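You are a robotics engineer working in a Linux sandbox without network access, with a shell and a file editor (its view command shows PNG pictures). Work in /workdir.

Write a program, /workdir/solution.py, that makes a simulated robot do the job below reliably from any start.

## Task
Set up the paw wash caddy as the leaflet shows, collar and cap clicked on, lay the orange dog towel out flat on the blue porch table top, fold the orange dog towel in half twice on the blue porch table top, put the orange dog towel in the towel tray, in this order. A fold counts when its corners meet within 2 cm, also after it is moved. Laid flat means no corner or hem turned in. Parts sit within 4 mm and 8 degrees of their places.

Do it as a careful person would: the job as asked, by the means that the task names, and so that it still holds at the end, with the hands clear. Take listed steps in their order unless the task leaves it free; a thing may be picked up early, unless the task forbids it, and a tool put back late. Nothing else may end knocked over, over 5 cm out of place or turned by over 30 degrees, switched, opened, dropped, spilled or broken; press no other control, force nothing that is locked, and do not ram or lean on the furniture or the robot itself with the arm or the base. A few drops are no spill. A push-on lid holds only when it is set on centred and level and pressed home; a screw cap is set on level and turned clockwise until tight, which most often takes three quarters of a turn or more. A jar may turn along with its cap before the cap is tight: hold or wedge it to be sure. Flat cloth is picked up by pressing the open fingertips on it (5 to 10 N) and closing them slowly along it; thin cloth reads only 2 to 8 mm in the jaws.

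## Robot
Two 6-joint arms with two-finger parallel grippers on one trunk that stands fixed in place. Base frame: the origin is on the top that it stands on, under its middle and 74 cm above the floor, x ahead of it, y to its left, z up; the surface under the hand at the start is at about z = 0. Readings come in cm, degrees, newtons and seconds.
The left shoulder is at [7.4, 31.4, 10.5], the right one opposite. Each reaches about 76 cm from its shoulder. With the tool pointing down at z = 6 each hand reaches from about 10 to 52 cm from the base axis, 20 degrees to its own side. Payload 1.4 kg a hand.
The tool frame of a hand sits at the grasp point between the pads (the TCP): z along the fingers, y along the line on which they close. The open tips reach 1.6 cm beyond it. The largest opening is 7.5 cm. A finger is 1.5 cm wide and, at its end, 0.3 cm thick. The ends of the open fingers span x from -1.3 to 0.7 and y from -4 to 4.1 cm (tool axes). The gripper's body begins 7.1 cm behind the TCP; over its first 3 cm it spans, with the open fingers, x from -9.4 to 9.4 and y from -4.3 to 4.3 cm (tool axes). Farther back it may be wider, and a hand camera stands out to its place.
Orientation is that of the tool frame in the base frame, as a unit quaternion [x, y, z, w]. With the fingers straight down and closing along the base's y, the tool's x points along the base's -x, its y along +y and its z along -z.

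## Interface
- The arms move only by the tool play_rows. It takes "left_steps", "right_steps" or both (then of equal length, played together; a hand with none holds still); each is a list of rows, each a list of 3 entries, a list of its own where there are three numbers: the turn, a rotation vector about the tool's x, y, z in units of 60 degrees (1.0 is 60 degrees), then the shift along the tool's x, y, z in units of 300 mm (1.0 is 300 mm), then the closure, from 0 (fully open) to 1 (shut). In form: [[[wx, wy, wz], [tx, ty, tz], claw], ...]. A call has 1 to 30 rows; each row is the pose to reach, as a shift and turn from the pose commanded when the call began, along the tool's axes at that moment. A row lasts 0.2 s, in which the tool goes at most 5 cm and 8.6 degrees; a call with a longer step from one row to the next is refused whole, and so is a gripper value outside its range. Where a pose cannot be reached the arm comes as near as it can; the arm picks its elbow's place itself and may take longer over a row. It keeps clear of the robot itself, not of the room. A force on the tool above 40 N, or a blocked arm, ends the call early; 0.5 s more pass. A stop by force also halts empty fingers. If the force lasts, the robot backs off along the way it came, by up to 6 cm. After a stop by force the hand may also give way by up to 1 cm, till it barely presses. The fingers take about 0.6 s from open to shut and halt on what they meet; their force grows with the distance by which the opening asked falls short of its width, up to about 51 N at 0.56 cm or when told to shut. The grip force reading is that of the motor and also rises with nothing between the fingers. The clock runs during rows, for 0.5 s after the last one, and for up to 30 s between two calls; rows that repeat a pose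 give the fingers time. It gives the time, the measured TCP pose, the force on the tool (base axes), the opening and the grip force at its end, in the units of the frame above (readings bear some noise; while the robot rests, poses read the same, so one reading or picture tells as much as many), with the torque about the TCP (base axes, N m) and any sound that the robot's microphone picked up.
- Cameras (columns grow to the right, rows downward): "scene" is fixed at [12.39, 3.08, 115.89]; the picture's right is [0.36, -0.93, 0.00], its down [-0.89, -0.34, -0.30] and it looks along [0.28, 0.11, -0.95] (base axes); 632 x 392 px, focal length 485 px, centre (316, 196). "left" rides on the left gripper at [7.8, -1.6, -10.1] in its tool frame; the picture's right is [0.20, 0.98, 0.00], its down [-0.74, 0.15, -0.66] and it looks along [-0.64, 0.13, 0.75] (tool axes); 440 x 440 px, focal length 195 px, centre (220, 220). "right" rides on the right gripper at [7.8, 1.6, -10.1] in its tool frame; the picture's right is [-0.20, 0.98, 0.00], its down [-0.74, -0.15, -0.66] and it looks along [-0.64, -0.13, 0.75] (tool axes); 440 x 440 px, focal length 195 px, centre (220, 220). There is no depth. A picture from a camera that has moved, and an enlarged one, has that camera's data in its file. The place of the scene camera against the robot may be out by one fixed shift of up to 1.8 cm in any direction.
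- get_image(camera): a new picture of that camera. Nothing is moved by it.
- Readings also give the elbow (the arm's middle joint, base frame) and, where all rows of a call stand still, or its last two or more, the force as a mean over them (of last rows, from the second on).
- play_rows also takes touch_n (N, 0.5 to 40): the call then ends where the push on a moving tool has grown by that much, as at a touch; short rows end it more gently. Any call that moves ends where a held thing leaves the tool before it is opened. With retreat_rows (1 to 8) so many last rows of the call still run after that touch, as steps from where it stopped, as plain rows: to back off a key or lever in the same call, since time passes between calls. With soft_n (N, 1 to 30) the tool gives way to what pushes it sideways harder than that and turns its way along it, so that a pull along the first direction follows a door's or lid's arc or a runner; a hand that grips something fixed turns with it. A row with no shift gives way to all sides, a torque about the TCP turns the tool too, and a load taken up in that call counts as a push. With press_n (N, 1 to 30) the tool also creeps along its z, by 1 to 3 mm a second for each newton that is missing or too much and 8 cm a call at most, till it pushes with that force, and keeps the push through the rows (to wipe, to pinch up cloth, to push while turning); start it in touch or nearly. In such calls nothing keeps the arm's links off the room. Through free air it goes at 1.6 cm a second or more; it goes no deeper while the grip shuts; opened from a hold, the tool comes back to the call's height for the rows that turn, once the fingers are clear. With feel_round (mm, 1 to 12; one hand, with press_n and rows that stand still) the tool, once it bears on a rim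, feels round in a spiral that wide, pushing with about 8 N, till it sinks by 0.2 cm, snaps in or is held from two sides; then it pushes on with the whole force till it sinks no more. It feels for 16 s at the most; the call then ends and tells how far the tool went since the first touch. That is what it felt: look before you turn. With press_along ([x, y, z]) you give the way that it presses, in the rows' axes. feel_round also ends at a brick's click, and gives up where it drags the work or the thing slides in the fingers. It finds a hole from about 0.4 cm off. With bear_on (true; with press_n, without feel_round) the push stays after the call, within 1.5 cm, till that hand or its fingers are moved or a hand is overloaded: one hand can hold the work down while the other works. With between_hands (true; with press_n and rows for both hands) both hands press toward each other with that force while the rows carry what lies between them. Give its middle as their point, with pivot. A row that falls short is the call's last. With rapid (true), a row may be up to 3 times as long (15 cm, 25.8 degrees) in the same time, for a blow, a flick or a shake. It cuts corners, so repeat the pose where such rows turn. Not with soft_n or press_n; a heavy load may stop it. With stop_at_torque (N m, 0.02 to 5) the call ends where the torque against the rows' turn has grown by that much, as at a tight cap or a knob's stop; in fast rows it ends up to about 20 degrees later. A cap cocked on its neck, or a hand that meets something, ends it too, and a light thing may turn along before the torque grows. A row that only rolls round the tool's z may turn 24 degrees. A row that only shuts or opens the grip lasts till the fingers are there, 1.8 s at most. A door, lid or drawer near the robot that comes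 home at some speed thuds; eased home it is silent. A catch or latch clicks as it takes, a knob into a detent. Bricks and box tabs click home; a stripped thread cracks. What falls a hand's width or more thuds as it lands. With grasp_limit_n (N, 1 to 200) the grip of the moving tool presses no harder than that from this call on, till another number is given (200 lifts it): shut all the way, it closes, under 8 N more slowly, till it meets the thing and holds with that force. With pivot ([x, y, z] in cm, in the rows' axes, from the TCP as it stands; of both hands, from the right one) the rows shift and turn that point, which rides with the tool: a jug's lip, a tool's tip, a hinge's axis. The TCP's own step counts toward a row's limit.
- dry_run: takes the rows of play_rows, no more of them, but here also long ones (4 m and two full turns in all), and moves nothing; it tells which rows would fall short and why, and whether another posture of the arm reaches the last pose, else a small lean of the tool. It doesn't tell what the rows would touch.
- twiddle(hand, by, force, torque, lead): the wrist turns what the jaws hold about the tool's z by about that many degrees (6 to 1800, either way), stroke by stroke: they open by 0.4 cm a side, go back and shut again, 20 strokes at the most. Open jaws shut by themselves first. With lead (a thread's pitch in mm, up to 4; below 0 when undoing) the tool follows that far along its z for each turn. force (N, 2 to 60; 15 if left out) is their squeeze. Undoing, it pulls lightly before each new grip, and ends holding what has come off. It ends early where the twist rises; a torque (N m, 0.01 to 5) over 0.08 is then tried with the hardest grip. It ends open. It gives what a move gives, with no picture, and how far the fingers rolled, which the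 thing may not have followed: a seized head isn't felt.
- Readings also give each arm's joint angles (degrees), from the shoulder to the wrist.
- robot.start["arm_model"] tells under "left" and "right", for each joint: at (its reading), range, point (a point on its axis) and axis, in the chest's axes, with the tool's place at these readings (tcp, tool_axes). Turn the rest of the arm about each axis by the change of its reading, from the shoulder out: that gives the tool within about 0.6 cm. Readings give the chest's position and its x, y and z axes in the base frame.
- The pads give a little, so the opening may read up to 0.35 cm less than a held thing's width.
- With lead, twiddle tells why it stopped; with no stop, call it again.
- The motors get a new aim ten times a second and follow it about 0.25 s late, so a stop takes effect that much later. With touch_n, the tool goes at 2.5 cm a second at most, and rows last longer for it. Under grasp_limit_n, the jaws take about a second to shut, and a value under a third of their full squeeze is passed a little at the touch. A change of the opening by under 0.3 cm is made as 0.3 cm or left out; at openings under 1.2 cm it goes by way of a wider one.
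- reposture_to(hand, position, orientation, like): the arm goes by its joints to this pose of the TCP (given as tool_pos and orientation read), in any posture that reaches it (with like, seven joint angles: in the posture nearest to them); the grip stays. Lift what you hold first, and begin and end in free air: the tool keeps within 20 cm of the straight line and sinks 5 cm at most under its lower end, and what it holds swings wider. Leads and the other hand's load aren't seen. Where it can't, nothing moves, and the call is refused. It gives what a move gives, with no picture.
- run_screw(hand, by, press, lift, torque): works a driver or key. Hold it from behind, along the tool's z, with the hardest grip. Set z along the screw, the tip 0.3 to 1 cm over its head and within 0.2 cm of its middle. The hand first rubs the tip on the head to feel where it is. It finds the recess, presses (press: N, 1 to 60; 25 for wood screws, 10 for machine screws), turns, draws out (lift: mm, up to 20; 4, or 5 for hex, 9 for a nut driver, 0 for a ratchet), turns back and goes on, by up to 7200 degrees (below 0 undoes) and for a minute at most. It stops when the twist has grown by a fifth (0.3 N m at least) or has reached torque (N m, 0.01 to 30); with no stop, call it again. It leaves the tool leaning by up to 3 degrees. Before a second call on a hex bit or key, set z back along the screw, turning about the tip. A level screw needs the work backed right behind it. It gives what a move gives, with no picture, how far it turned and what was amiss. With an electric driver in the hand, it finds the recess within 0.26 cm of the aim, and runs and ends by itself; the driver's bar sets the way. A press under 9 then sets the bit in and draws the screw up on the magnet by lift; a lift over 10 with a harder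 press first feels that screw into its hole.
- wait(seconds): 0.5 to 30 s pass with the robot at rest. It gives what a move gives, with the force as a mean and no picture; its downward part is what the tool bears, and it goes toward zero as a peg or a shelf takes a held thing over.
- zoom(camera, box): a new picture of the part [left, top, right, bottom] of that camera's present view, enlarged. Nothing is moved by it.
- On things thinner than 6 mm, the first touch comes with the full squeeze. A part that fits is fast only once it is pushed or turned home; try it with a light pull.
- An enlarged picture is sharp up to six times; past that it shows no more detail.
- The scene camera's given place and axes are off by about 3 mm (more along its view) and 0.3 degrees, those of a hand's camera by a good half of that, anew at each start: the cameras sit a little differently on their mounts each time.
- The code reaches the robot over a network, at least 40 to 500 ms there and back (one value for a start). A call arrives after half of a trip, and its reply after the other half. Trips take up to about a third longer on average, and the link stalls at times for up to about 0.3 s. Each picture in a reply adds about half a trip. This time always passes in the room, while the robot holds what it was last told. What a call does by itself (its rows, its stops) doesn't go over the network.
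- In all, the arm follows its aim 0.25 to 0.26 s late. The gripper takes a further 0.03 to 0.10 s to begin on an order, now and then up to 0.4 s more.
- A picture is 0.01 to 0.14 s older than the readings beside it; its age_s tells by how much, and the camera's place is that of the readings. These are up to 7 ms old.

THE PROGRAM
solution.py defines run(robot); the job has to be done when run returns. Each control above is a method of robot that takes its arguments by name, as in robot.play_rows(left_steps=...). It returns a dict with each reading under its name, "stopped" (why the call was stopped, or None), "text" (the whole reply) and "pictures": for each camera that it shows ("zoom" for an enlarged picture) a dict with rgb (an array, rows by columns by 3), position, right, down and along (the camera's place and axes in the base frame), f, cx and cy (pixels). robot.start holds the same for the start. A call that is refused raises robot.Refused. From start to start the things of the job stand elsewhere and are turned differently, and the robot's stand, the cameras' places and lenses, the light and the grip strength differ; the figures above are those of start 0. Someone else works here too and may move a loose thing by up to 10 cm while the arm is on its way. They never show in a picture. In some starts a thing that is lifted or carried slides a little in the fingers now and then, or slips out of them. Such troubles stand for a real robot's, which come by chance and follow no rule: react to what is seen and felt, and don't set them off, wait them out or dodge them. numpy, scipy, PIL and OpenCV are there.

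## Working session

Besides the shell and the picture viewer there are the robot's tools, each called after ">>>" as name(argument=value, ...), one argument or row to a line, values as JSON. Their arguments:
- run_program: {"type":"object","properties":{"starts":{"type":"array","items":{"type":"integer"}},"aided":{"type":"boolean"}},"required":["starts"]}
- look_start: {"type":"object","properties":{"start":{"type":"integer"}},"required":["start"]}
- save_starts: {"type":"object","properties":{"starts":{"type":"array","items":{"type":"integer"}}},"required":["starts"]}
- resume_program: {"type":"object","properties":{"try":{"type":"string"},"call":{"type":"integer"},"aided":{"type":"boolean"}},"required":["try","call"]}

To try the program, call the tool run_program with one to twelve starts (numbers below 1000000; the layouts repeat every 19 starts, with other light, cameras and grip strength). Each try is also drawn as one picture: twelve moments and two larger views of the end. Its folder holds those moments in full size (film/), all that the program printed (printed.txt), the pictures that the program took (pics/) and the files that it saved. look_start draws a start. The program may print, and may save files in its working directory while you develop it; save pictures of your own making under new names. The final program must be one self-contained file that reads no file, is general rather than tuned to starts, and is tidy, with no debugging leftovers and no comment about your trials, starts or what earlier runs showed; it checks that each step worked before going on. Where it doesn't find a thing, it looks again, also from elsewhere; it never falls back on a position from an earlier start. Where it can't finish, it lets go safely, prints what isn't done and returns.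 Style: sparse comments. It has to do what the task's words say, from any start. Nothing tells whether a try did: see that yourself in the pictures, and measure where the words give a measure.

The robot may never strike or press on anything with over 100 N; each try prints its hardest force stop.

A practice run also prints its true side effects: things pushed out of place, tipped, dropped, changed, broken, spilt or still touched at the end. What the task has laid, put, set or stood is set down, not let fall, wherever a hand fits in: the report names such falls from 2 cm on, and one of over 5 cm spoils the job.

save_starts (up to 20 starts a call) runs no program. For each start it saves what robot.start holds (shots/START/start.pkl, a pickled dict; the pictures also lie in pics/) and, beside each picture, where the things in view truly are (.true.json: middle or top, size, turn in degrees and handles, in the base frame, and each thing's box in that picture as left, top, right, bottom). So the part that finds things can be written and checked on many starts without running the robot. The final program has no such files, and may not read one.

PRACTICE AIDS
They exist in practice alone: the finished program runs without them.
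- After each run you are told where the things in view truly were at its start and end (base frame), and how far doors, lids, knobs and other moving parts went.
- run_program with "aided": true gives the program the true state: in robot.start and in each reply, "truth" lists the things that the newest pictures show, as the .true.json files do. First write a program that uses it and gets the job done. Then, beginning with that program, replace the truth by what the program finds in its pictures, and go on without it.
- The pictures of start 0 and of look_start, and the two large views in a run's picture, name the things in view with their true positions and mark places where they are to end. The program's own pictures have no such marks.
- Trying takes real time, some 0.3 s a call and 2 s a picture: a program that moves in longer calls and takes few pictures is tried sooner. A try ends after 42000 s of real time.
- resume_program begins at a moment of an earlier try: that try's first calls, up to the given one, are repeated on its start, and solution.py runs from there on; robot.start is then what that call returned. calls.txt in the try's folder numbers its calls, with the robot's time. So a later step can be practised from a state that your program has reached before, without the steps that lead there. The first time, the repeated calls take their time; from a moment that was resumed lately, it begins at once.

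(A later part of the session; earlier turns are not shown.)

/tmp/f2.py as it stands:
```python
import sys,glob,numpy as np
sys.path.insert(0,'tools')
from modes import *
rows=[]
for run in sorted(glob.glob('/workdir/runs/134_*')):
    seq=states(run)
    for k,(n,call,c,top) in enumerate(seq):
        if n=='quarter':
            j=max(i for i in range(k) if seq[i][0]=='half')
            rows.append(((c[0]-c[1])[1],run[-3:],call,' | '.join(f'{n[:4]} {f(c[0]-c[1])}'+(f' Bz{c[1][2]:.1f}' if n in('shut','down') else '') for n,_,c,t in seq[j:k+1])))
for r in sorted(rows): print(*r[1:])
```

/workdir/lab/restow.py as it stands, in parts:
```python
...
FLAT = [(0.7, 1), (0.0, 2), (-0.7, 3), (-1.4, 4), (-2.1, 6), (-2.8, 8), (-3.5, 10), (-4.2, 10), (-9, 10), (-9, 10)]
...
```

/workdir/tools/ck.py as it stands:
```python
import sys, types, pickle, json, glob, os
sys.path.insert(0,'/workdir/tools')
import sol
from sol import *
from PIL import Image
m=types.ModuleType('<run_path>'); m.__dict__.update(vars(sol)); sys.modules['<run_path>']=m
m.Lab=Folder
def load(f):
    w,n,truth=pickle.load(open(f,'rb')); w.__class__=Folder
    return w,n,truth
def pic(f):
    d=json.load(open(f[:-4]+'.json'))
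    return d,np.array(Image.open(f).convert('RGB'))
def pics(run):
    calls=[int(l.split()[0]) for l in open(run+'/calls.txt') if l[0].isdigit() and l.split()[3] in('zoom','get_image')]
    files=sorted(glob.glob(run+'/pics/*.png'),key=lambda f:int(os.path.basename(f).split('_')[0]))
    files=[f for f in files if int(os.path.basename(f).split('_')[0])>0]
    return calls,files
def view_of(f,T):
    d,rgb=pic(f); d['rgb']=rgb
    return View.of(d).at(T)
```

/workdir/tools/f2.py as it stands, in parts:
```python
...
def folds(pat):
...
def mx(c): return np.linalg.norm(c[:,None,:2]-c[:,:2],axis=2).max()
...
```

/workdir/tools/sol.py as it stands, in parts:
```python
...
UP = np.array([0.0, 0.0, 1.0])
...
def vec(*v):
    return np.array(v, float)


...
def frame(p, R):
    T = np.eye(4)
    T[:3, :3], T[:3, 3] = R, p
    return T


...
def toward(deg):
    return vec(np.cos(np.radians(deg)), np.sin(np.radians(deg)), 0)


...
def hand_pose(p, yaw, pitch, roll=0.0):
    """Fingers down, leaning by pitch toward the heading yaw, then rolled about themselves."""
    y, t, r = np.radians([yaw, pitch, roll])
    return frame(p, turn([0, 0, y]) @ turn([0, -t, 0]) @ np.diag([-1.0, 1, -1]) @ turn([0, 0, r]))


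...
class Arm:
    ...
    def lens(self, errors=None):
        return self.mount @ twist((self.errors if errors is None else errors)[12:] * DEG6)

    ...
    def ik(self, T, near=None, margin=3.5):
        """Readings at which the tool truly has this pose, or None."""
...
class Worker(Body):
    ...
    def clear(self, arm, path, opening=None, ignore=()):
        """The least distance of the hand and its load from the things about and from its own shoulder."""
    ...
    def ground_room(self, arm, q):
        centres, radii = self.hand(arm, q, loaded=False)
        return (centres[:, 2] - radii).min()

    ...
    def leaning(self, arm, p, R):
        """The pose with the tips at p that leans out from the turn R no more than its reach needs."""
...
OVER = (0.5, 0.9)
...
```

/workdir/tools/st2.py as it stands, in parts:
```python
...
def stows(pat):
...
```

View /workdir/v/a.png

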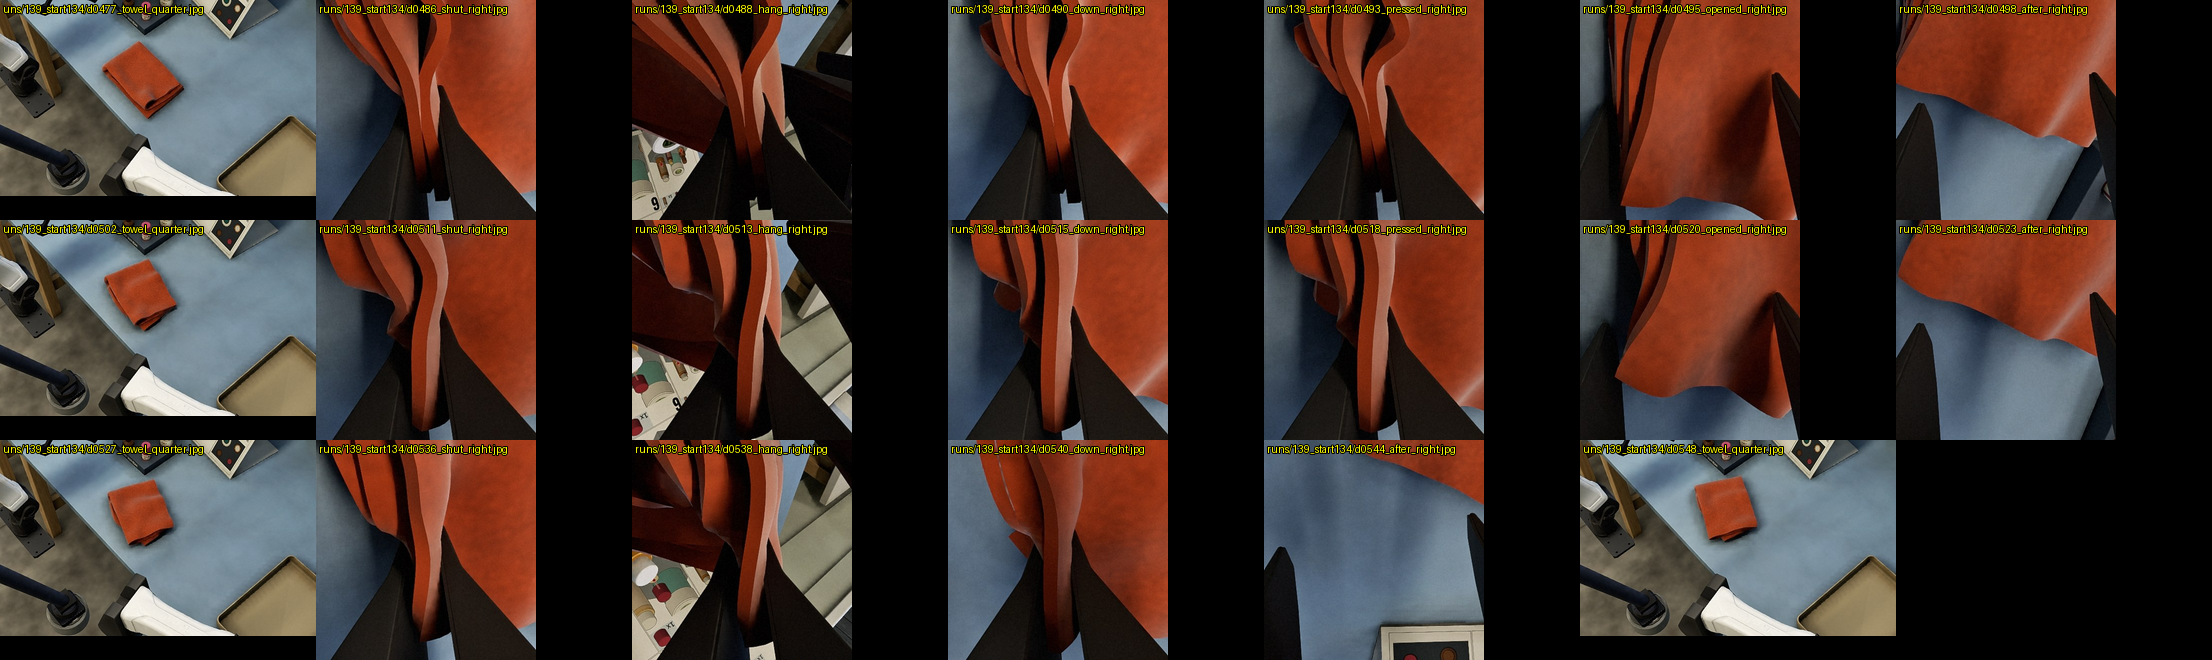

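```bash
cd /workdir
cat tools/f2.py; python3 tools/f2.py '13[67]' | sed -E 's/  +/ /g'
```

```text
"""f2.py RUNGLOB: one line per second fold"""
import sys,re,glob,ast,numpy as np
np.set_printoptions(suppress=True,precision=1,floatmode='fixed',linewidth=250,sign='+')
num=lambda s:np.array(re.findall(r'-?\d+\.?\d*(?:e-?\d+)?',s),float)
def folds(pat):
  out=[]
  for R in sorted(glob.glob('/workdir/runs/'+pat+'*')):
    order=[0,1,2,3]; cur=None; P={}
    for l in open(R+'/log.txt'):
        if 'PARAMS' in l: P=ast.literal_eval(l.split('PARAMS')[1].strip())
        m=re.search(r'\[(\d+) .*TOWEL (\w+) (\[\[.*\]\])',l)
        if m:
            c=np.array(ast.literal_eval(m.group(3))); st=m.group(2)
            if st=='flat': order=[int(np.argmax((c-c.mean(0))[:,:2]@d)) for d in ([-1,1],[1,1],[1,-1],[-1,-1])]; cur=None
            if st=='half': cur=dict(run=R,call=int(m[1]),P=P,corners=[])
            if cur is not None:
                cur[st]=c[order]
                if st=='quarter': cur['callq']=int(m[1]); out.append(cur); cur=None
        if cur is not None:
            m=re.search(r'\] (holds|shut|grip|a |folded\?|release tilt|placed)(.*)',l)
            if m: cur['_'+m[1].strip()]=num(m[2])
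            m=re.search(r'\] corner (\w+) (\[.*?\]) (\[.*?\]|None) tip (.*)',l)
            if m: cur['corners'].append((m[1],num(m[2])+(num(m[3]) if m[3]!='None' else np.nan),num(m[4])))
  return out
def mx(c): return np.linalg.norm(c[:,None,:2]-c[:,:2],axis=2).max()
if __name__=='__main__':
  for o in sorted(folds(sys.argv[1]),key=lambda o:o['quarter'][1,0]-o['quarter'][2,0]):
    H,S,G,D,Q=(o[k][:,:2] for k in('half','shut','drag','down','quarter')); cs=o['corners']
    print(o['run'][-3:],o['call'],'b%.1f a%.1f g%.2f'%(o['_holds'][1],o['_holds'][0],o['_grip'][0]),'HAB',H[0]-H[1],'s0-B',cs[0][1]-H[1],'ends-C',*[c[1]-G[2] for c in cs[-3:]],'Cmv',Q[2]-G[2],'down B',D[1]-D[2],'A',D[0]-D[2],'Q B',Q[1]-Q[2],'A',Q[0]-Q[2],'%.1f'%mx(Q))
200 442 b5.0 a3.5 g0.37 HAB [+1.8 -2.1] s0-B [+2.4 -2.1] ends-C [-0.8 -0.4] [-0.4 -0.8] [-0.6 -0.5] Cmv [+0.2 +0.0] down B [ -9.2 +21.2] A [-4.9 +4.4] Q B [ -9.3 +21.2] A [-1.7 -0.2] 23.2
140 443 b4.2 a3.1 g0.53 HAB [+2.1 -1.5] s0-B [+3.0 +0.2] ends-C [+0.5 -0.7] [+0.5 -0.9] [+0.4 -0.5] Cmv [-0.1 -0.3] down B [-3.9 +1.5] A [-1.0 +0.9] Q B [-2.8 +0.2] A [-1.1 -1.7] 2.8
131 667 b5.2 a3.5 g0.56 HAB [+2.5 -1.6] s0-B [+1.7 +0.0] ends-C [+0.2 -0.7] [-0.0 -0.9] [-0.2 -0.6] Cmv [+0.1 -0.1] down B [-3.5 +2.3] A [-1.2 +2.4] Q B [-1.6 +0.0] A [-0.1 -1.0] 2.2
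139 602 b4.3 a3.0 g0.53 HAB [+1.3 -1.3] s0-B [+2.0 +0.8] ends-C [-0.0 +0.6] [+0.0 +0.4] [-0.2 +0.7] Cmv [+0.0 -0.4] down B [-3.2 +2.1] A [-1.2 +1.5] Q B [-1.6 +0.6] A [-1.5 -1.5] 2.1
140 615 b4.2 a3.0 g0.56 HAB [-0.4 -1.2] s0-B [+0.1 +0.3] ends-C [+0.6 -0.1] [+0.3 -0.3] [+0.0 +0.0] Cmv [+0.1 +0.1] down B [-1.4 +3.2] A [-1.7 +0.8] Q B [-1.2 +0.4] A [-1.4 -1.3] 1.9
141 464 b4.6 a3.0 g0.53 HAB [+0.9 -1.2] s0-B [+0.8 +0.6] ends-C [-0.4 +0.0] [-0.6 -0.1] [-0.8 +0.1] Cmv [-0.2 -0.2] down B [-2.6 +1.8] A [-0.7 +0.7] Q B [-1.2 +0.3] A [-0.7 -1.6] 2.0
124 811 b5.3 a3.2 g0.58 HAB [+0.1 -1.7] s0-B [+0.9 +0.6] ends-C [+1.1 +0.8] [+1.0 +0.5] [+1.0 +0.8] Cmv [+0.0 -0.2] down B [-2.1 +2.7] A [-1.8 +1.9] Q B [-1.2 +0.3] A [-0.4 -1.5] 2.0
134 910 b5.0 a3.3 g0.49 HAB [-0.1 -1.6] s0-B [-0.6 +0.4] ends-C [-0.3 +0.3] [-0.4 +0.1] [-0.5 +0.4] Cmv [+0.0 -0.3] down B [-1.8 +2.6] A [-1.5 +2.1] Q B [-1.2 +0.4] A [-0.7 -1.3] 1.8
126 672 b5.8 a2.9 g0.52 HAB [+0.9 -2.3] s0-B [+0.5 +0.5] ends-C [-0.0 -0.2] [-0.2 -0.4] [+0.0 -0.1] Cmv [-0.1 +0.0] down B [-1.6 +1.3] A [+0.2 +0.2] Q B [-1.0 -0.4] A [+0.5 -0.3] 1.5
138 654 b5.2 a3.4 g0.67 HAB [+1.5 -0.7] s0-B [+1.7 -0.2] ends-C [+0.8 +0.5] [+0.7 +0.3] [+0.7 +0.7] Cmv [+0.1 +0.0] down B [-3.0 +3.9] A [-0.8 +3.6] Q B [-1.0 +0.1] A [+0.0 -3.1] 3.5
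134 448 b4.3 a3.6 g0.65 HAB [+0.6 -1.6] s0-B [+1.4 +0.5] ends-C [-0.1 +0.6] [-0.2 +0.5] [-0.1 +0.9] Cmv [+0.0 +0.1] down B [-2.3 +2.7] A [-0.6 +2.0] Q B [-0.8 +1.0] A [-0.5 +0.2] 1.3
139 440 b5.2 a3.4 g0.64 HAB [-0.2 -1.7] s0-B [+0.8 +0.8] ends-C [-0.1 +0.5] [-0.1 +0.2] [+0.3 +0.6] Cmv [-0.1 -0.3] down B [-2.3 +3.0] A [+0.0 +0.8] Q B [-0.8 -0.4] A [+0.3 +1.0] 1.8
115 696 b4.7 a3.0 g0.44 HAB [+0.4 -2.2] s0-B [+0.4 +0.3] ends-C [-0.7 -0.4] [-0.8 -0.5] [-0.5 -0.3] Cmv [+0.0 -0.1] down B [-1.7 +1.3] A [-0.8 +0.2] Q B [-0.4 +0.5] A [-0.5 +0.1] 1.0
139 830 b4.9 a3.0 g0.55 HAB [-0.5 -1.6] s0-B [+1.0 +0.7] ends-C [-0.1 +0.9] [+0.0 +1.1] [+0.1 +1.0] Cmv [+0.1 -0.3] down B [-2.2 +1.5] A [+0.2 +1.2] Q B [-0.4 +1.2] A [+0.3 +1.3] 1.3
135 859 b4.4 a3.2 g0.53 HAB [+0.4 -1.1] s0-B [+0.8 +0.6] ends-C [+0.3 +0.5] [+0.3 +0.3] [+0.2 +0.6] Cmv [+0.0 -0.1] down B [-2.5 +2.6] A [-0.8 +1.8] Q B [-0.3 +0.9] A [-0.7 -0.7] 1.6
136 734 b4.6 a3.2 g0.56 HAB [+0.0 -1.7] s0-B [-0.5 -0.0] ends-C [-0.5 -0.4] [-0.9 -0.9] [-1.0 -0.4] Cmv [-0.1 +0.1] down B [-2.4 +1.7] A [-0.9 +0.3] Q B [-0.3 -0.4] A [-0.1 -1.0] 1.0
132 827 b5.1 a3.0 g0.48 HAB [+0.7 -2.9] s0-B [-0.4 +0.3] ends-C [-0.2 +0.5] [-0.4 +0.4] [-0.3 +0.6] Cmv [+0.2 -0.1] down B [-0.9 +1.0] A [-0.1 +1.5] Q B [-0.2 +1.1] A [+0.2 +1.6] 1.6
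135 681 b5.0 a3.0 g0.60 HAB [-0.2 +0.2] s0-B [+0.2 +0.6] ends-C [+0.6 +0.7] [+0.8 +0.4] [+0.8 +0.7] Cmv [-0.1 -0.6] down B [-2.7 +5.4] A [-0.4 +2.2] Q B [-0.2 +0.2] A [+0.7 -1.1] 1.6
129 923 b4.3 a3.4 g0.60 HAB [+0.2 -1.7] s0-B [-0.5 +0.5] ends-C [+0.2 +0.4] [-0.3 +0.3] [-0.0 +0.6] Cmv [+0.0 +0.0] down B [-1.6 +2.3] A [-1.7 +1.7] Q B [-0.2 +0.2] A [+0.0 -0.9] 1.1
124 632 b5.1 a2.9 g0.55 HAB [-0.2 -1.7] s0-B [+0.3 +0.7] ends-C [+0.3 +0.6] [+0.3 +0.4] [+0.4 +0.5] Cmv [+0.0 -0.1] down B [-2.0 +1.8] A [-0.6 +0.7] Q B [+0.0 +0.5] A [-0.5 -0.9] 1.5
138 810 b4.6 a3.4 g0.50 HAB [+0.9 -1.3] s0-B [+1.1 +0.4] ends-C [+0.3 -0.7] [+0.3 -1.0] [+0.6 -0.5] Cmv [+0.0 +0.0] down B [-2.2 +1.3] A [+0.1 -0.2] Q B [+0.0 -0.5] A [+0.5 -1.0] 1.1
126 523 b6.1 a3.0 g0.48 HAB [+1.2 -2.5] s0-B [-0.9 +0.2] ends-C [-0.3 -0.2] [-0.4 -0.8] [+0.1 -0.5] Cmv [+0.2 -0.1] down B [-1.0 +0.8] A [+0.9 -0.2] Q B [+0.1 +0.0] A [+1.3 +0.0] 1.8
125 435 b5.1 a3.3 g0.60 HAB [+0.4 -1.9] s0-B [+0.5 +0.7] ends-C [-0.2 -0.3] [-0.1 -0.5] [+0.4 +0.2] Cmv [+0.0 +0.0] down B [-2.7 +3.2] A [-0.8 +0.1] Q B [+0.2 -1.2] A [+0.6 -0.9] 1.2
137 678 b4.7 a3.1 g0.48 HAB [+0.3 -1.8] s0-B [+1.7 +0.5] ends-C [+2.2 +0.6] [+1.9 +0.3] [+1.7 +0.7] Cmv [-0.1 +0.1] down B [-1.5 +1.9] A [+0.3 +0.8] Q B [+0.2 +0.4] A [+1.1 -0.8] 1.5
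139 996 b4.0 a3.2 g0.64 HAB [+0.0 -1.8] s0-B [-0.2 +0.7] ends-C [-0.5 +0.6] [-0.4 +0.5] [-0.2 +0.7] Cmv [-0.1 -0.1] down B [-1.7 +4.4] A [-1.1 +1.2] Q B [+0.2 -0.9] A [+0.1 -1.3] 1.3
137 813 b4.9 a3.0 g0.48 HAB [-0.2 -1.8] s0-B [+0.1 +0.5] ends-C [+0.6 +0.6] [+0.0 +0.4] [+0.2 +0.6] Cmv [-0.1 -0.3] down B [-1.1 +2.0] A [-1.0 +1.2] Q B [+0.3 +1.0] A [-0.2 -0.5] 1.6
141 824 b5.3 a3.3 g0.53 HAB [-0.4 -1.7] s0-B [-1.1 +0.6] ends-C [-0.4 +0.3] [-0.4 +0.2] [-0.6 +0.3] Cmv [+0.0 -0.2] down B [-1.8 +2.6] A [-0.6 +1.1] Q B [+0.6 +0.7] A [-0.4 -0.5] 1.6
129 423 b5.2 a3.0 g0.55 HAB [-0.1 -1.8] s0-B [-0.4 +0.6] ends-C [+0.4 +0.7] [+0.2 +0.7] [+0.6 +0.9] Cmv [+0.0 +0.1] down B [-1.9 +3.4] A [+0.1 +1.6] Q B [+0.9 +0.9] A [+0.4 +0.3] 1.3
137 437 b4.9 a3.0 g0.57 HAB [-0.1 -1.1] s0-B [+0.5 +0.4] ends-C [+1.0 +0.7] [+1.2 +0.5] [+1.2 +1.0] Cmv [+0.0 -0.2] down B [-0.6 +2.5] A [+0.1 +1.4] Q B [+0.9 +1.1] A [+0.3 -0.4] 1.6
140 850 b4.5 a3.2 g0.43 HAB [+0.1 +0.2] s0-B [+0.5 +0.4] ends-C [+1.9 +0.6] [+2.1 +0.9] [+2.5 +1.6] Cmv [+0.0 +0.0] down B [-2.1 +5.9] A [+1.0 +3.1] Q B [+0.9 +2.8] A [+1.5 +0.4] 2.9
125 755 b4.3 a3.4 g0.62 HAB [+0.1 -1.9] s0-B [-0.6 +0.3] ends-C [-0.3 +0.2] [-0.3 +0.1] [-0.2 +0.2] Cmv [-0.1 +0.0] down B [-0.9 +1.3] A [+0.3 +0.5] Q B [+0.9 -0.2] A [+0.2 -0.8] 0.9
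128 446 b4.1 a3.5 g0.51 HAB [+0.5 -2.1] s0-B [-0.4 +0.5] ends-C [-0.1 +0.1] [+0.1 -0.2] [-0.1 +0.3] Cmv [+0.0 -0.1] down B [-0.7 +2.3] A [+0.3 +1.1] Q B [+1.0 +1.2] A [+0.8 +0.9] 1.8
132 578 b5.1 a3.4 g0.55 HAB [+0.0 -1.0] s0-B [+1.1 +0.5] ends-C [+0.7 +0.8] [+0.5 +0.4] [+0.9 +0.7] Cmv [-0.4 -0.3] down B [-2.4 +4.5] A [-1.1 +1.9] Q B [+1.0 +0.8] A [+1.6 -0.3] 1.6
135 486 b4.6 a3.2 g0.55 HAB [+0.7 -0.6] s0-B [+1.3 +0.6] ends-C [+0.8 +0.9] [+0.9 +0.8] [+1.2 +1.1] Cmv [-0.2 -0.4] down B [-1.4 +3.3] A [+0.3 +2.6] Q B [+1.0 +1.6] A [+1.0 +0.1] 1.9
138 493 b5.2 a3.3 g0.53 HAB [+0.3 -1.0] s0-B [+0.3 +0.5] ends-C [+0.9 +0.0] [+0.9 -0.3] [+0.9 +0.1] Cmv [+0.1 -0.4] down B [-2.3 +4.8] A [+0.9 +1.9] Q B [+1.0 +0.9] A [+0.9 -0.5] 1.4
200 566 b4.4 a3.1 g0.52 HAB [+0.0 -1.5] s0-B [-0.8 -0.2] ends-C [-0.9 -0.3] [-0.5 -0.2] [-0.3 +0.0] Cmv [+0.1 -0.4] down B [-1.0 +2.6] A [+0.0 +1.6] Q B [+1.1 +1.3] A [+0.2 -0.4] 1.9
129 627 b5.3 a3.1 g0.55 HAB [-0.9 -1.5] s0-B [-0.6 +0.5] ends-C [+0.2 +0.5] [+0.4 +0.1] [+0.4 +0.8] Cmv [+0.0 +0.0] down B [-0.4 +1.9] A [-0.4 +0.7] Q B [+1.1 +0.7] A [+0.5 +0.1] 1.3
134 717 b4.3 a3.5 g0.61 HAB [+0.0 -0.3] s0-B [-0.2 +0.6] ends-C [+0.5 +0.6] [+0.2 +0.4] [+0.4 +0.5] Cmv [+0.0 +0.0] down B [-1.7 +4.2] A [-0.1 +3.0] Q B [+1.2 +0.8] A [+0.3 -1.7] 2.7
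136 554 b5.1 a3.4 g0.59 HAB [-0.1 -1.5] s0-B [-1.2 +0.1] ends-C [-0.5 +0.0] [-0.5 +0.2] [-0.2 +0.3] Cmv [+0.3 -0.5] down B [-1.2 +3.0] A [+0.2 +1.1] Q B [+1.4 +2.0] A [+0.2 +0.0] 2.4
```

```bash
cd /workdir && cat > /tmp/mc.py <<'E'
import sys; sys.path.insert(0,'tools')
import numpy as np, itertools
from f2 import folds
from st2 import stows, mx
np.set_printoptions(suppress=True,precision=2,linewidth=200,sign='+',floatmode='fixed')
Q=np.array([o['quarter'][:,:2]-o['quarter'][2,:2] for o in folds('13[67]')])
Q=Q[np.abs(Q).max((1,2))<5]
S=[o for o in stows('13[67]') if mx(o['tray'])<4.5]
def rel(o):
    q=o['quarter'][:,:2]-o['quarter'][2,:2]; t=o['tray'][:,:2]-o['tray'][2,:2]
    return q,np.c_[-t[:,1],t[:,0]]
q,t=map(np.array,zip(*map(rel,S))); d=t-q
print('drift mean',d.mean(0)[[0,1,3]].ravel(),'sd',d.std(0)[[0,1,3]].ravel())
for k,o in enumerate(S): print(o['run'][-3:],o['call'],o['P'].get('tt'),q[k][[0,1,3]].ravel(),d[k][[0,1,3]].ravel(), o['quarter'][:,2])
def M(c): return np.linalg.norm(c[...,:,None,:]-c[...,None,:,:],axis=-1).max((-1,-2))
rng=np.random.default_rng(0)
for name,D in (('as is',d),('zero mean',d-d.mean(0)),('half sd',(d-d.mean(0))/2+d.mean(0))):
    best=[]
    for du,dv in itertools.product(np.arange(-1.2,.7,.3),np.arange(-.6,1.3,.3)):
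        Q2=Q+np.array([[du,dv],[du,dv],[0,0],[0,0]])
        T=Q2[:,None]+D[None]
        best.append((((M(Q2)[:,None]<=2)&(M(T)<=1.8)).mean(),(M(T)<=1.8).mean(),(M(Q2)<=2).mean(),du,dv))
    print(name,np.array(max(best)))
E
python3 /tmp/mc.py
```

```text
drift mean [+0.48 -0.78 +1.11 -0.85 +0.08 -0.62] sd [+0.76 +0.58 +0.78 +0.56 +0.55 +0.53]
115 735 15.85 [-0.50 +0.10 -0.40 +0.50 -0.30 -0.50] [+0.70 -0.50 +1.80 -0.30 +0.50 -0.20] [+1.40 +2.20 +0.30 +0.70]
200 599 13.74 [+0.20 -0.40 +1.10 +1.30 -0.10 -0.10] [+0.90 -0.40 +1.10 -0.80 +0.30 -0.30] [+1.50 +2.30 +0.30 +1.00]
129 448 26.16 [+0.40 +0.30 +0.90 +0.90 +0.20 +0.30] [+0.90 +0.30 +1.20 -0.50 +0.30 +0.20] [+1.50 +1.70 +0.40 +0.90]
132 852 25.51 [+0.20 +1.60 -0.20 +1.10 -0.30 +0.30] [-0.70 -1.60 +0.10 -1.40 -1.20 -1.00] [+1.40 +1.90 +0.30 +0.90]
134 473 15.21 [-0.50 +0.20 -0.80 +1.00 -0.10 +0.30] [+0.80 +0.10 +1.30 -0.20 +0.60 +0.20] [+2.00 +2.30 +0.30 +1.50]
135 517 7.08 [+1.00 +0.10 +1.00 +1.60 +0.50 +0.40] [+2.10 -1.20 +3.00 -0.90 +0.90 -1.20] [+2.30 +2.20 +0.70 +1.30]
135 712 24.28 [+0.70 -1.10 -0.20 +0.20 +0.20 -0.10] [-0.20 -0.50 +0.40 -0.20 -0.40 -0.90] [+2.00 +2.40 +0.30 +1.00]
135 884 10.69 [-0.70 -0.70 -0.30 +0.90 +0.00 -0.10] [-0.50 -1.70 +0.20 -1.70 -0.70 -1.00] [+1.30 +2.40 +0.30 +0.90]
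136 579 10.4 [+0.20 +0.00 +1.40 +2.00 +0.30 +0.80] [+0.10 -1.20 +1.00 -1.20 +0.30 -0.50] [+1.30 +1.60 +0.30 +0.80]
136 759 13.89 [-0.10 -1.00 -0.30 -0.40 +0.10 -0.60] [+0.10 -0.40 +0.80 -0.50 +0.00 -0.20] [+1.30 +3.00 +0.30 +0.80]
137 462 16.53 [+0.30 -0.40 +0.90 +1.10 +0.30 +0.20] [+0.80 -1.40 +2.00 -1.40 +0.40 -1.70] [+1.50 +2.90 +0.30 +0.90]
137 838 14.03 [-0.20 -0.50 +0.30 +1.00 -0.40 +0.10] [-0.30 -1.10 +0.10 -1.30 -0.40 -0.70] [+1.40 +2.10 +0.30 +0.90]
138 835 22.29 [+0.50 -1.00 +0.00 -0.50 +0.40 -0.90] [-0.10 +0.10 +0.70 +0.50 -0.30 -0.40] [+1.40 +2.00 +0.30 +0.80]
139 465 23.44 [+0.30 +1.00 -0.80 -0.40 -0.10 -0.20] [+1.30 -0.90 +1.10 -1.10 +0.60 -1.10] [+2.20 +2.40 +0.40 +1.40]
139 856 23.84 [+0.30 +1.30 -0.40 +1.20 +0.00 +0.00] [+0.10 -1.20 +0.40 -1.10 -0.30 -0.70] [+1.60 +2.30 +0.50 +1.10]
140 875 8.83 [+1.50 +0.40 +0.90 +2.80 +1.30 +1.10] [+1.80 -0.80 +2.20 -1.30 +0.80 -1.20] [+2.50 +2.40 +0.30 +1.60]
141 850 6.83 [-0.40 -0.50 +0.60 +0.70 +0.30 -0.30] [+0.40 -0.80 +1.50 -1.10 -0.10 +0.10] [+1.40 +2.50 +0.30 +0.90]
as is [+0.31 +0.33 +0.68 -0.90 +0.00]
zero mean [+0.41 +0.42 +0.76 -0.30 -0.30]
half sd [+0.43 +0.44 +0.74 -0.60 +0.30]
```

```bash
cd /workdir && cat tools/closes.py && python3 tools/closes.py quarter_side 0 14 5 400
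```

```text
"""closes.py KIND a b cols size: close-ups with the true corners (shifted to fit) marked"""
import sys,glob,pickle,numpy as np,cv2
sys.path.insert(0,'/workdir/tools')
from sol import View
def items(kind):
    out=[]
    for f in sorted(glob.glob('/workdir/runs/1[3-9]*/*close_%s.pkl'%kind)):
        rgb,T,fo,c,C,tab=pickle.load(open(f,'rb')); out.append((f,View(rgb,T,fo,c),C,tab))
    return out
def mx(c): return np.linalg.norm(c[:,None,:2]-c[:,:2],axis=2).max()
if __name__=='__main__':
    kind,a,b,cols,size=sys.argv[1],*map(int,sys.argv[2:6])
    I=[i for i in items(kind) if mx(i[2])<6 or 'half' in kind][a:b]; ims=[]
    for f,v,C,tab in I:
        im=np.ascontiguousarray(v.rgb[...,::-1]).copy(); s=size/im.shape[0]; im=cv2.resize(im,None,fx=s,fy=s,interpolation=cv2.INTER_CUBIC)
        for k,col in zip(np.argsort(C[:,2]),[(255,0,0),(0,255,0),(0,255,255),(255,255,255)]):
            u=v.project(C[k]+[.35,.4,0])*s; cv2.circle(im,(int(u[0]),int(u[1])),3,col,-1)
        cv2.putText(im,'%s %s %.1f'%(f.split('/')[-2][-3:],f.split('/')[-1][1:5],mx(C)),(4,16),0,.55,(255,255,255),1); ims.append(im)
    while len(ims)%cols: ims.append(0*ims[0])
    cv2.imwrite('/workdir/v/a.png',np.vstack([np.hstack(ims[i:i+cols]) for i in range(0,len(ims),cols)]))
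```

View /workdir/v/a.png

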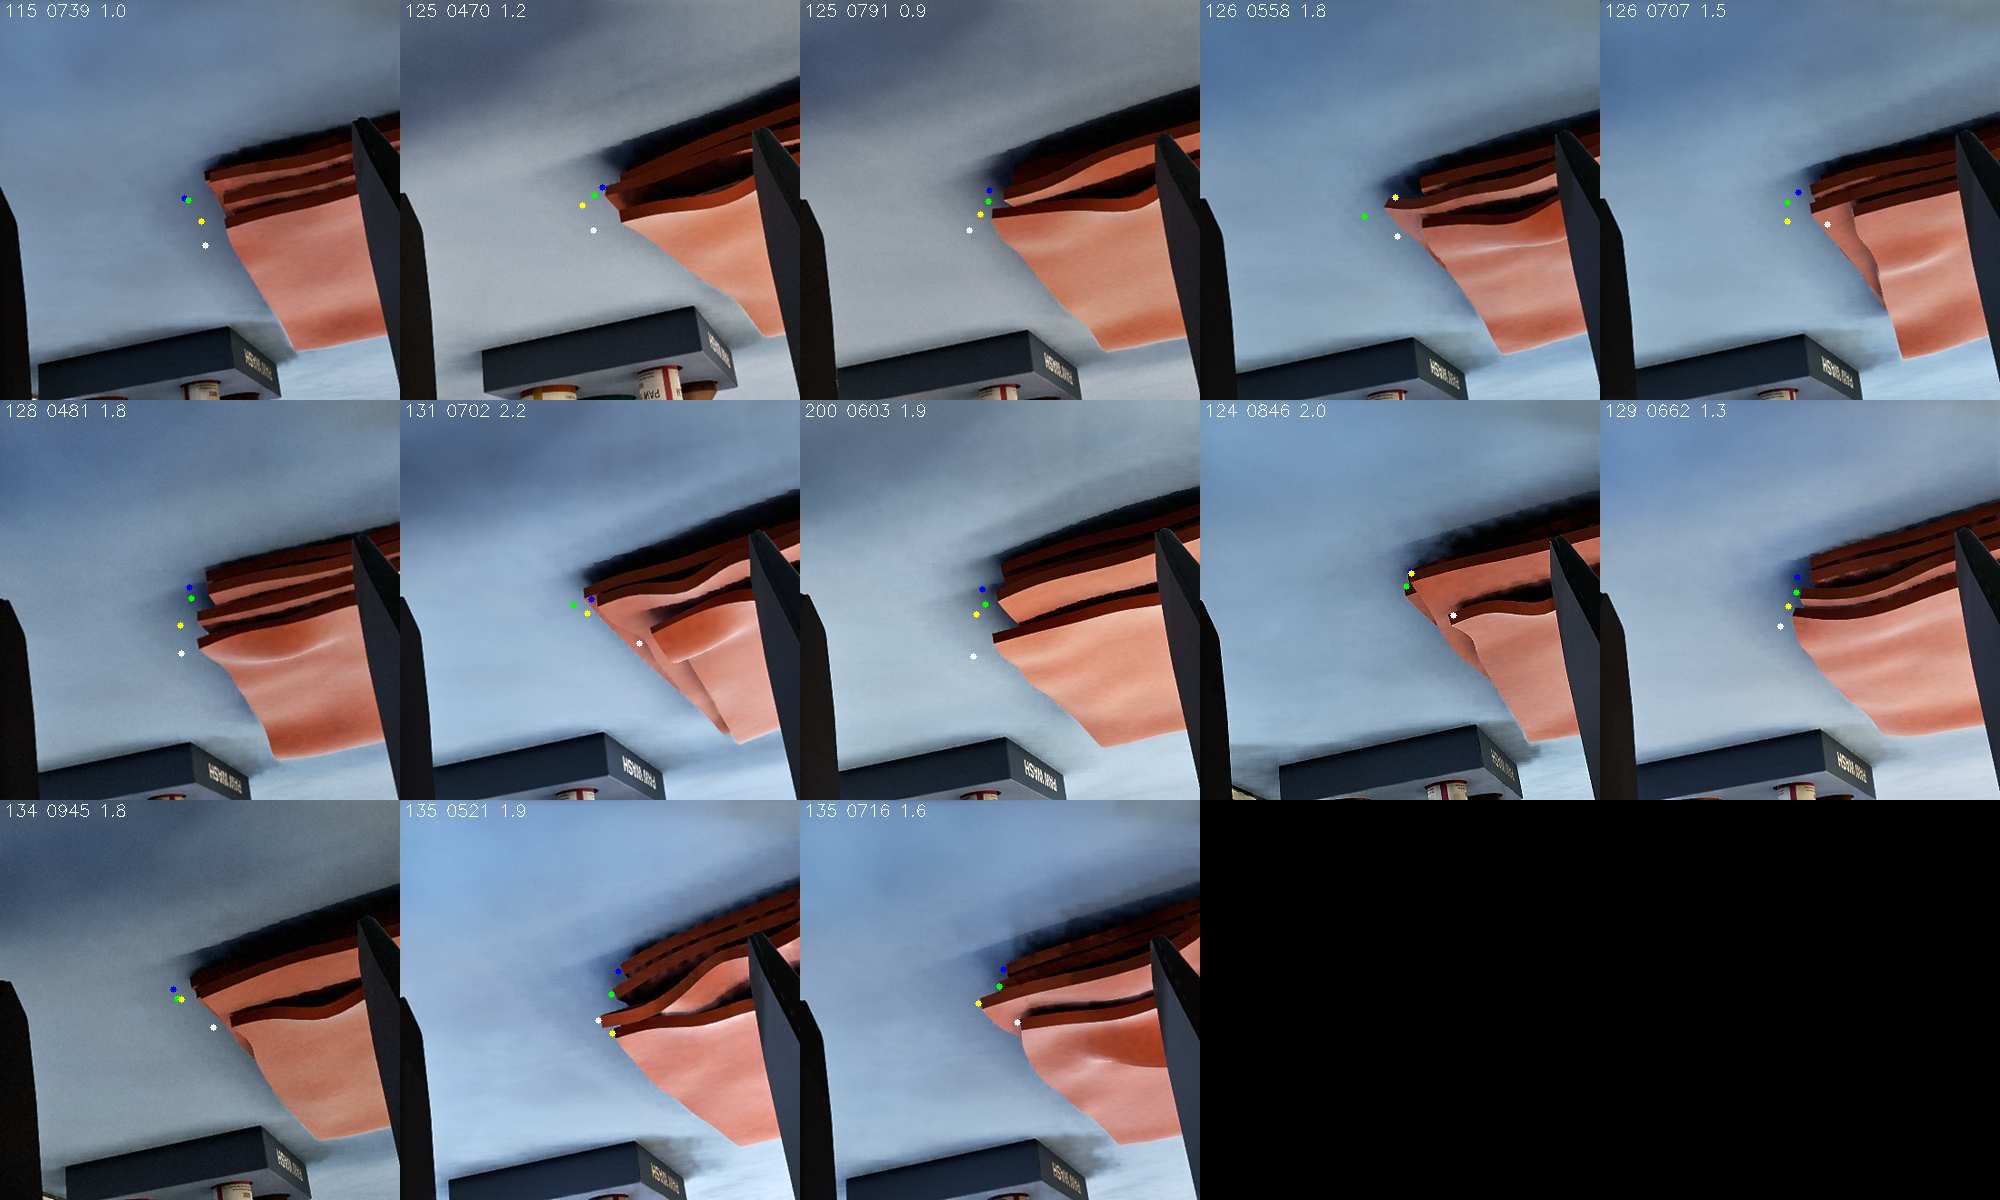

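```bash
cd /workdir
cat > /tmp/ik2.py <<'E'
import sys; sys.path.insert(0,'/workdir/tools')
from ck import *
from sol import *
np.set_printoptions(suppress=True,precision=1,linewidth=200)
w=load('/workdir/runs/137_start134/ck_quarter_473.pkl')[0]
for arm in w.arms:
 for x in (11,13,16,18):
  for z in (29,25,21,17):
    out=[]
    for yaw in (0,-20*arm.out,20*arm.out,-45*arm.out,45*arm.out):
        p=vec(x,-1+arm.out*18.5,z)
        try:
            T=w.leaning(arm,p,hand_pose(p,yaw,0)[:3,:3]); q=arm.ik(T)
            out.append('lean%.0f el%.0f c%.0f'%(np.degrees(np.arccos(-T[2,2])),q[2],w.clear(arm,[q],2,['towel'])))
        except Failed: out.append('-')
    print(arm.side,x,z,out)
arm=w.right
corner=vec(32,-40,0.6)
for yaw in (0,15,30,45,60,75,90):
  for dist,el in ((12,22),(12,28),(16,22),(16,28)):
    eye=corner-dist*np.cos(np.radians(el))*toward(yaw)+dist*np.sin(np.radians(el))*UP
    out=[]
    for dy in (0,-25,25):
      for pitch in (50,58,66):
        R=hand_pose(eye,yaw+dy,pitch)[:3,:3]; T=frame(eye-R@arm.lens()[:3,3],R); q=arm.ik(T,margin=4)
        if q is not None: out.append('%d/%d:c%.1f g%.1f'%(dy,pitch,w.clear(arm,[q],7.5,['towel']),w.ground_room(arm,q)))
    print(yaw,dist,el,*out)
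E
python3 /tmp/ik2.py
```

```text
left 11 29 ['lean70 el114 c13', 'lean70 el111 c13', '-', 'lean68 el108 c11', '-']
left 11 25 ['-', 'lean68 el120 c9', '-', 'lean44 el104 c11', '-']
left 11 21 ['-', 'lean36 el113 c8', '-', 'lean32 el109 c8', '-']
left 11 17 ['lean24 el120 c5', 'lean22 el117 c6', 'lean28 el124 c5', 'lean20 el115 c6', '-']
left 13 29 ['lean72 el114 c13', 'lean72 el112 c11', 'lean74 el120 c11', 'lean50 el96 c13', '-']
left 13 25 ['-', 'lean44 el106 c11', '-', 'lean40 el101 c12', '-']
left 13 21 ['lean34 el113 c8', 'lean32 el110 c9', '-', 'lean30 el108 c9', '-']
left 13 17 ['lean20 el117 c6', 'lean18 el114 c6', 'lean22 el120 c6', 'lean18 el113 c7', 'lean28 el125 c5']
left 16 29 ['lean48 el98 c14', 'lean46 el94 c14', '-', 'lean46 el93 c13', '-']
left 16 25 ['lean38 el103 c12', 'lean38 el101 c13', 'lean40 el107 c11', 'lean38 el100 c13', '-']
left 16 21 ['lean28 el108 c10', 'lean28 el107 c10', 'lean30 el112 c10', 'lean28 el105 c10', 'lean32 el116 c9']
left 16 17 ['lean16 el113 c8', 'lean16 el111 c8', 'lean16 el115 c8', 'lean14 el109 c9', 'lean20 el120 c7']
left 18 29 ['lean44 el94 c14', 'lean44 el92 c15', 'lean46 el99 c12', 'lean44 el91 c14', 'lean48 el104 c16']
left 18 25 ['lean36 el101 c13', 'lean36 el99 c14', 'lean36 el103 c11', 'lean36 el98 c14', 'lean38 el108 c10']
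left 18 21 ['lean26 el106 c11', 'lean26 el104 c11', 'lean26 el108 c10', 'lean24 el102 c12', 'lean26 el111 c9']
left 18 17 ['lean14 el110 c9', 'lean14 el108 c10', 'lean14 el112 c9', 'lean12 el106 c10', 'lean16 el116 c9']
right 11 29 ['lean68 el111 c13', 'lean68 el108 c13', 'lean68 el114 c12', 'lean64 el104 c11', '-']
right 11 25 ['-', 'lean66 el117 c9', '-', 'lean62 el113 c8', '-']
right 11 21 ['-', '-', '-', 'lean60 el122 c4', '-']
right 11 17 ['-', '-', '-', 'lean30 el120 c4', '-']
right 13 29 ['lean70 el112 c13', 'lean68 el108 c12', 'lean70 el115 c12', 'lean64 el104 c11', '-']
right 13 25 ['lean68 el120 c9', 'lean66 el117 c8', '-', 'lean62 el113 c7', '-']
right 13 21 ['-', 'lean66 el127 c4', '-', 'lean38 el112 c8', '-']
right 13 17 ['lean32 el123 c4', 'lean28 el119 c5', '-', 'lean26 el118 c5', '-']
right 16 29 ['lean74 el114 c11', 'lean72 el110 c10', 'lean74 el116 c12', 'lean50 el96 c14', '-']
right 16 25 ['lean74 el124 c7', 'lean44 el104 c12', '-', 'lean42 el103 c12', '-']
right 16 21 ['lean34 el112 c9', 'lean32 el109 c9', 'lean40 el117 c8', 'lean32 el108 c9', '-']
right 16 17 ['lean22 el116 c6', 'lean20 el114 c7', 'lean22 el118 c6', 'lean20 el114 c7', 'lean26 el123 c6']
right 18 29 ['lean52 el99 c16', 'lean48 el95 c15', '-', 'lean48 el94 c14', '-']
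right 18 25 ['lean40 el103 c12', 'lean40 el102 c13', 'lean42 el107 c12', 'lean38 el100 c13', '-']
right 18 21 ['lean30 el109 c10', 'lean30 el107 c10', 'lean30 el111 c10', 'lean30 el107 c10', 'lean34 el116 c9']
right 18 17 ['lean18 el113 c8', 'lean18 el112 c8', 'lean18 el115 c8', 'lean16 el110 c9', 'lean20 el119 c7']
0 12 22 0/50:c0.6 g3.4 0/58:c2.4 g3.2 0/66:c4.2 g3.1 -25/50:c0.4 g3.4 -25/58:c2.3 g3.2 -25/66:c4.1 g3.1 25/50:c3.1 g3.4 25/58:c4.2 g3.2 25/66:c4.1 g3.1
0 12 28 0/50:c1.6 g4.5 0/58:c3.5 g4.3 0/66:c4.2 g4.2 -25/50:c1.6 g4.5 -25/58:c3.4 g4.3 -25/66:c4.1 g4.2 25/50:c3.8 g4.5 25/58:c4.2 g4.3 25/66:c4.1 g4.2
0 16 22 0/50:c2.0 g4.9 0/58:c3.3 g4.7 0/66:c3.3 g4.6 -25/50:c1.9 g4.9 -25/58:c3.0 g4.7 -25/66:c3.0 g4.5 25/50:c2.1 g4.9 25/58:c3.7 g4.7 25/66:c3.7 g4.6
0 16 28 0/50:c3.5 g6.4 0/58:c3.8 g6.2 0/66:c3.8 g6.1 -25/50:c3.4 g6.4 -25/58:c3.5 g6.2 -25/66:c3.5 g6.1 25/50:c3.8 g6.4 25/58:c4.2 g6.2 25/66:c4.2 g6.1
15 12 22 0/50:c0.4 g3.4 0/58:c2.3 g3.2 0/66:c3.8 g3.1 -25/50:c0.5 g3.4 -25/58:c2.3 g3.2 -25/66:c3.9 g3.1 25/50:c2.0 g3.4 25/58:c3.4 g3.2 25/66:c3.6 g3.1
15 12 28 0/50:c1.6 g4.5 0/58:c3.4 g4.3 0/66:c3.9 g4.2 -25/50:c1.6 g4.5 -25/58:c3.5 g4.3 -25/66:c3.9 g4.2 25/50:c3.2 g4.5 25/58:c3.8 g4.3 25/66:c3.7 g4.2
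15 16 22 0/50:c2.1 g4.9 0/58:c3.9 g4.7 0/66:c5.7 g4.6 -25/50:c1.9 g4.9 -25/58:c3.8 g4.7 -25/66:c5.7 g4.6 25/50:c1.9 g4.9 25/58:c3.8 g4.7 25/66:c5.7 g4.6
15 16 28 0/50:c3.5 g6.4 0/58:c5.4 g6.2 0/66:c7.0 g6.1 -25/50:c3.4 g6.4 -25/58:c5.3 g6.2 -25/66:c6.6 g6.1 25/50:c3.4 g6.4 25/58:c5.3 g6.2 25/66:c6.7 g6.1
30 12 22 0/50:c0.4 g3.4 0/58:c2.3 g3.2 0/66:c3.1 g3.1 -25/50:c1.1 g3.4 -25/58:c2.6 g3.2 -25/66:c3.1 g3.1 25/50:c0.7 g3.4 25/58:c2.4 g3.2 25/66:c3.0 g3.1
30 12 28 0/50:c1.6 g4.5 0/58:c3.4 g4.3 0/66:c3.3 g4.2 -25/50:c2.0 g4.5 -25/58:c3.3 g4.3 -25/66:c3.2 g4.2 25/50:c1.9 g4.5 25/58:c3.3 g4.3 25/66:c3.1 g4.2
30 16 22 0/50:c2.0 g4.9 0/58:c3.8 g4.7 0/66:c5.7 g4.6 -25/50:c1.9 g4.9 -25/58:c3.8 g4.7 -25/66:c5.7 g4.6 25/50:c2.0 g4.9
30 16 28 0/50:c3.4 g6.4 0/58:c5.3 g6.2 0/66:c7.2 g6.1 -25/50:c3.4 g6.4 -25/58:c5.3 g6.2 -25/66:c7.2 g6.1 25/50:c3.4 g6.4 25/58:c5.3 g6.2
45 12 22 0/50:c0.9 g3.4 0/58:c2.5 g3.2 0/66:c3.3 g3.1 -25/50:c1.9 g3.4 -25/58:c3.1 g3.2 -25/66:c3.1 g3.1
45 12 28 0/50:c1.9 g4.5 0/58:c3.5 g4.3 0/66:c3.4 g4.2 -25/50:c2.9 g4.5 -25/58:c3.3 g4.3 -25/66:c3.2 g4.2
45 16 22 0/50:c1.9 g4.9 0/58:c3.8 g4.7 0/66:c5.7 g4.6 -25/50:c1.9 g4.9 -25/58:c3.8 g4.7 -25/66:c5.7 g4.6
45 16 28 0/50:c3.4 g6.4 0/58:c5.3 g6.2 0/66:c7.2 g6.1 -25/50:c3.4 g6.4 -25/58:c5.3 g6.2 -25/66:c7.2 g6.1
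60 12 22 0/50:c1.9 g3.4 0/58:c3.2 g3.2 -25/50:c1.3 g3.4 -25/58:c2.7 g3.2 -25/66:c3.8 g3.1
60 12 28 0/50:c3.0 g4.5 0/58:c4.2 g4.3 -25/50:c1.8 g4.5 -25/58:c3.6 g4.3 -25/66:c3.9 g4.2
60 16 22 0/50:c1.9 g4.9 -25/50:c1.9 g4.9 -25/58:c3.8 g4.7 -25/66:c5.7 g4.6
60 16 28 0/50:c3.4 g6.4 -25/50:c3.5 g6.4 -25/58:c5.4 g6.2 -25/66:c7.2 g6.1
75 12 22 -25/50:c0.4 g3.4 -25/58:c2.3 g3.2 -25/66:c4.2 g3.1
75 12 28 -25/50:c1.6 g4.5 -25/58:c3.4 g4.3 -25/66:c4.9 g4.2
75 16 22 -25/50:c2.0 g4.9 -25/58:c3.9 g4.7 -25/66:c5.7 g4.6
75 16 28 -25/50:c3.7 g6.4 -25/58:c5.5 g6.2 -25/66:c7.3 g6.1
90 12 22 -25/50:c1.5 g3.4 -25/58:c3.0 g3.2
90 12 28 -25/50:c2.7 g4.5 -25/58:c4.2 g4.3
90 16 22 -25/50:c1.9 g4.9
90 16 28 -25/50:c3.4 g6.4
```

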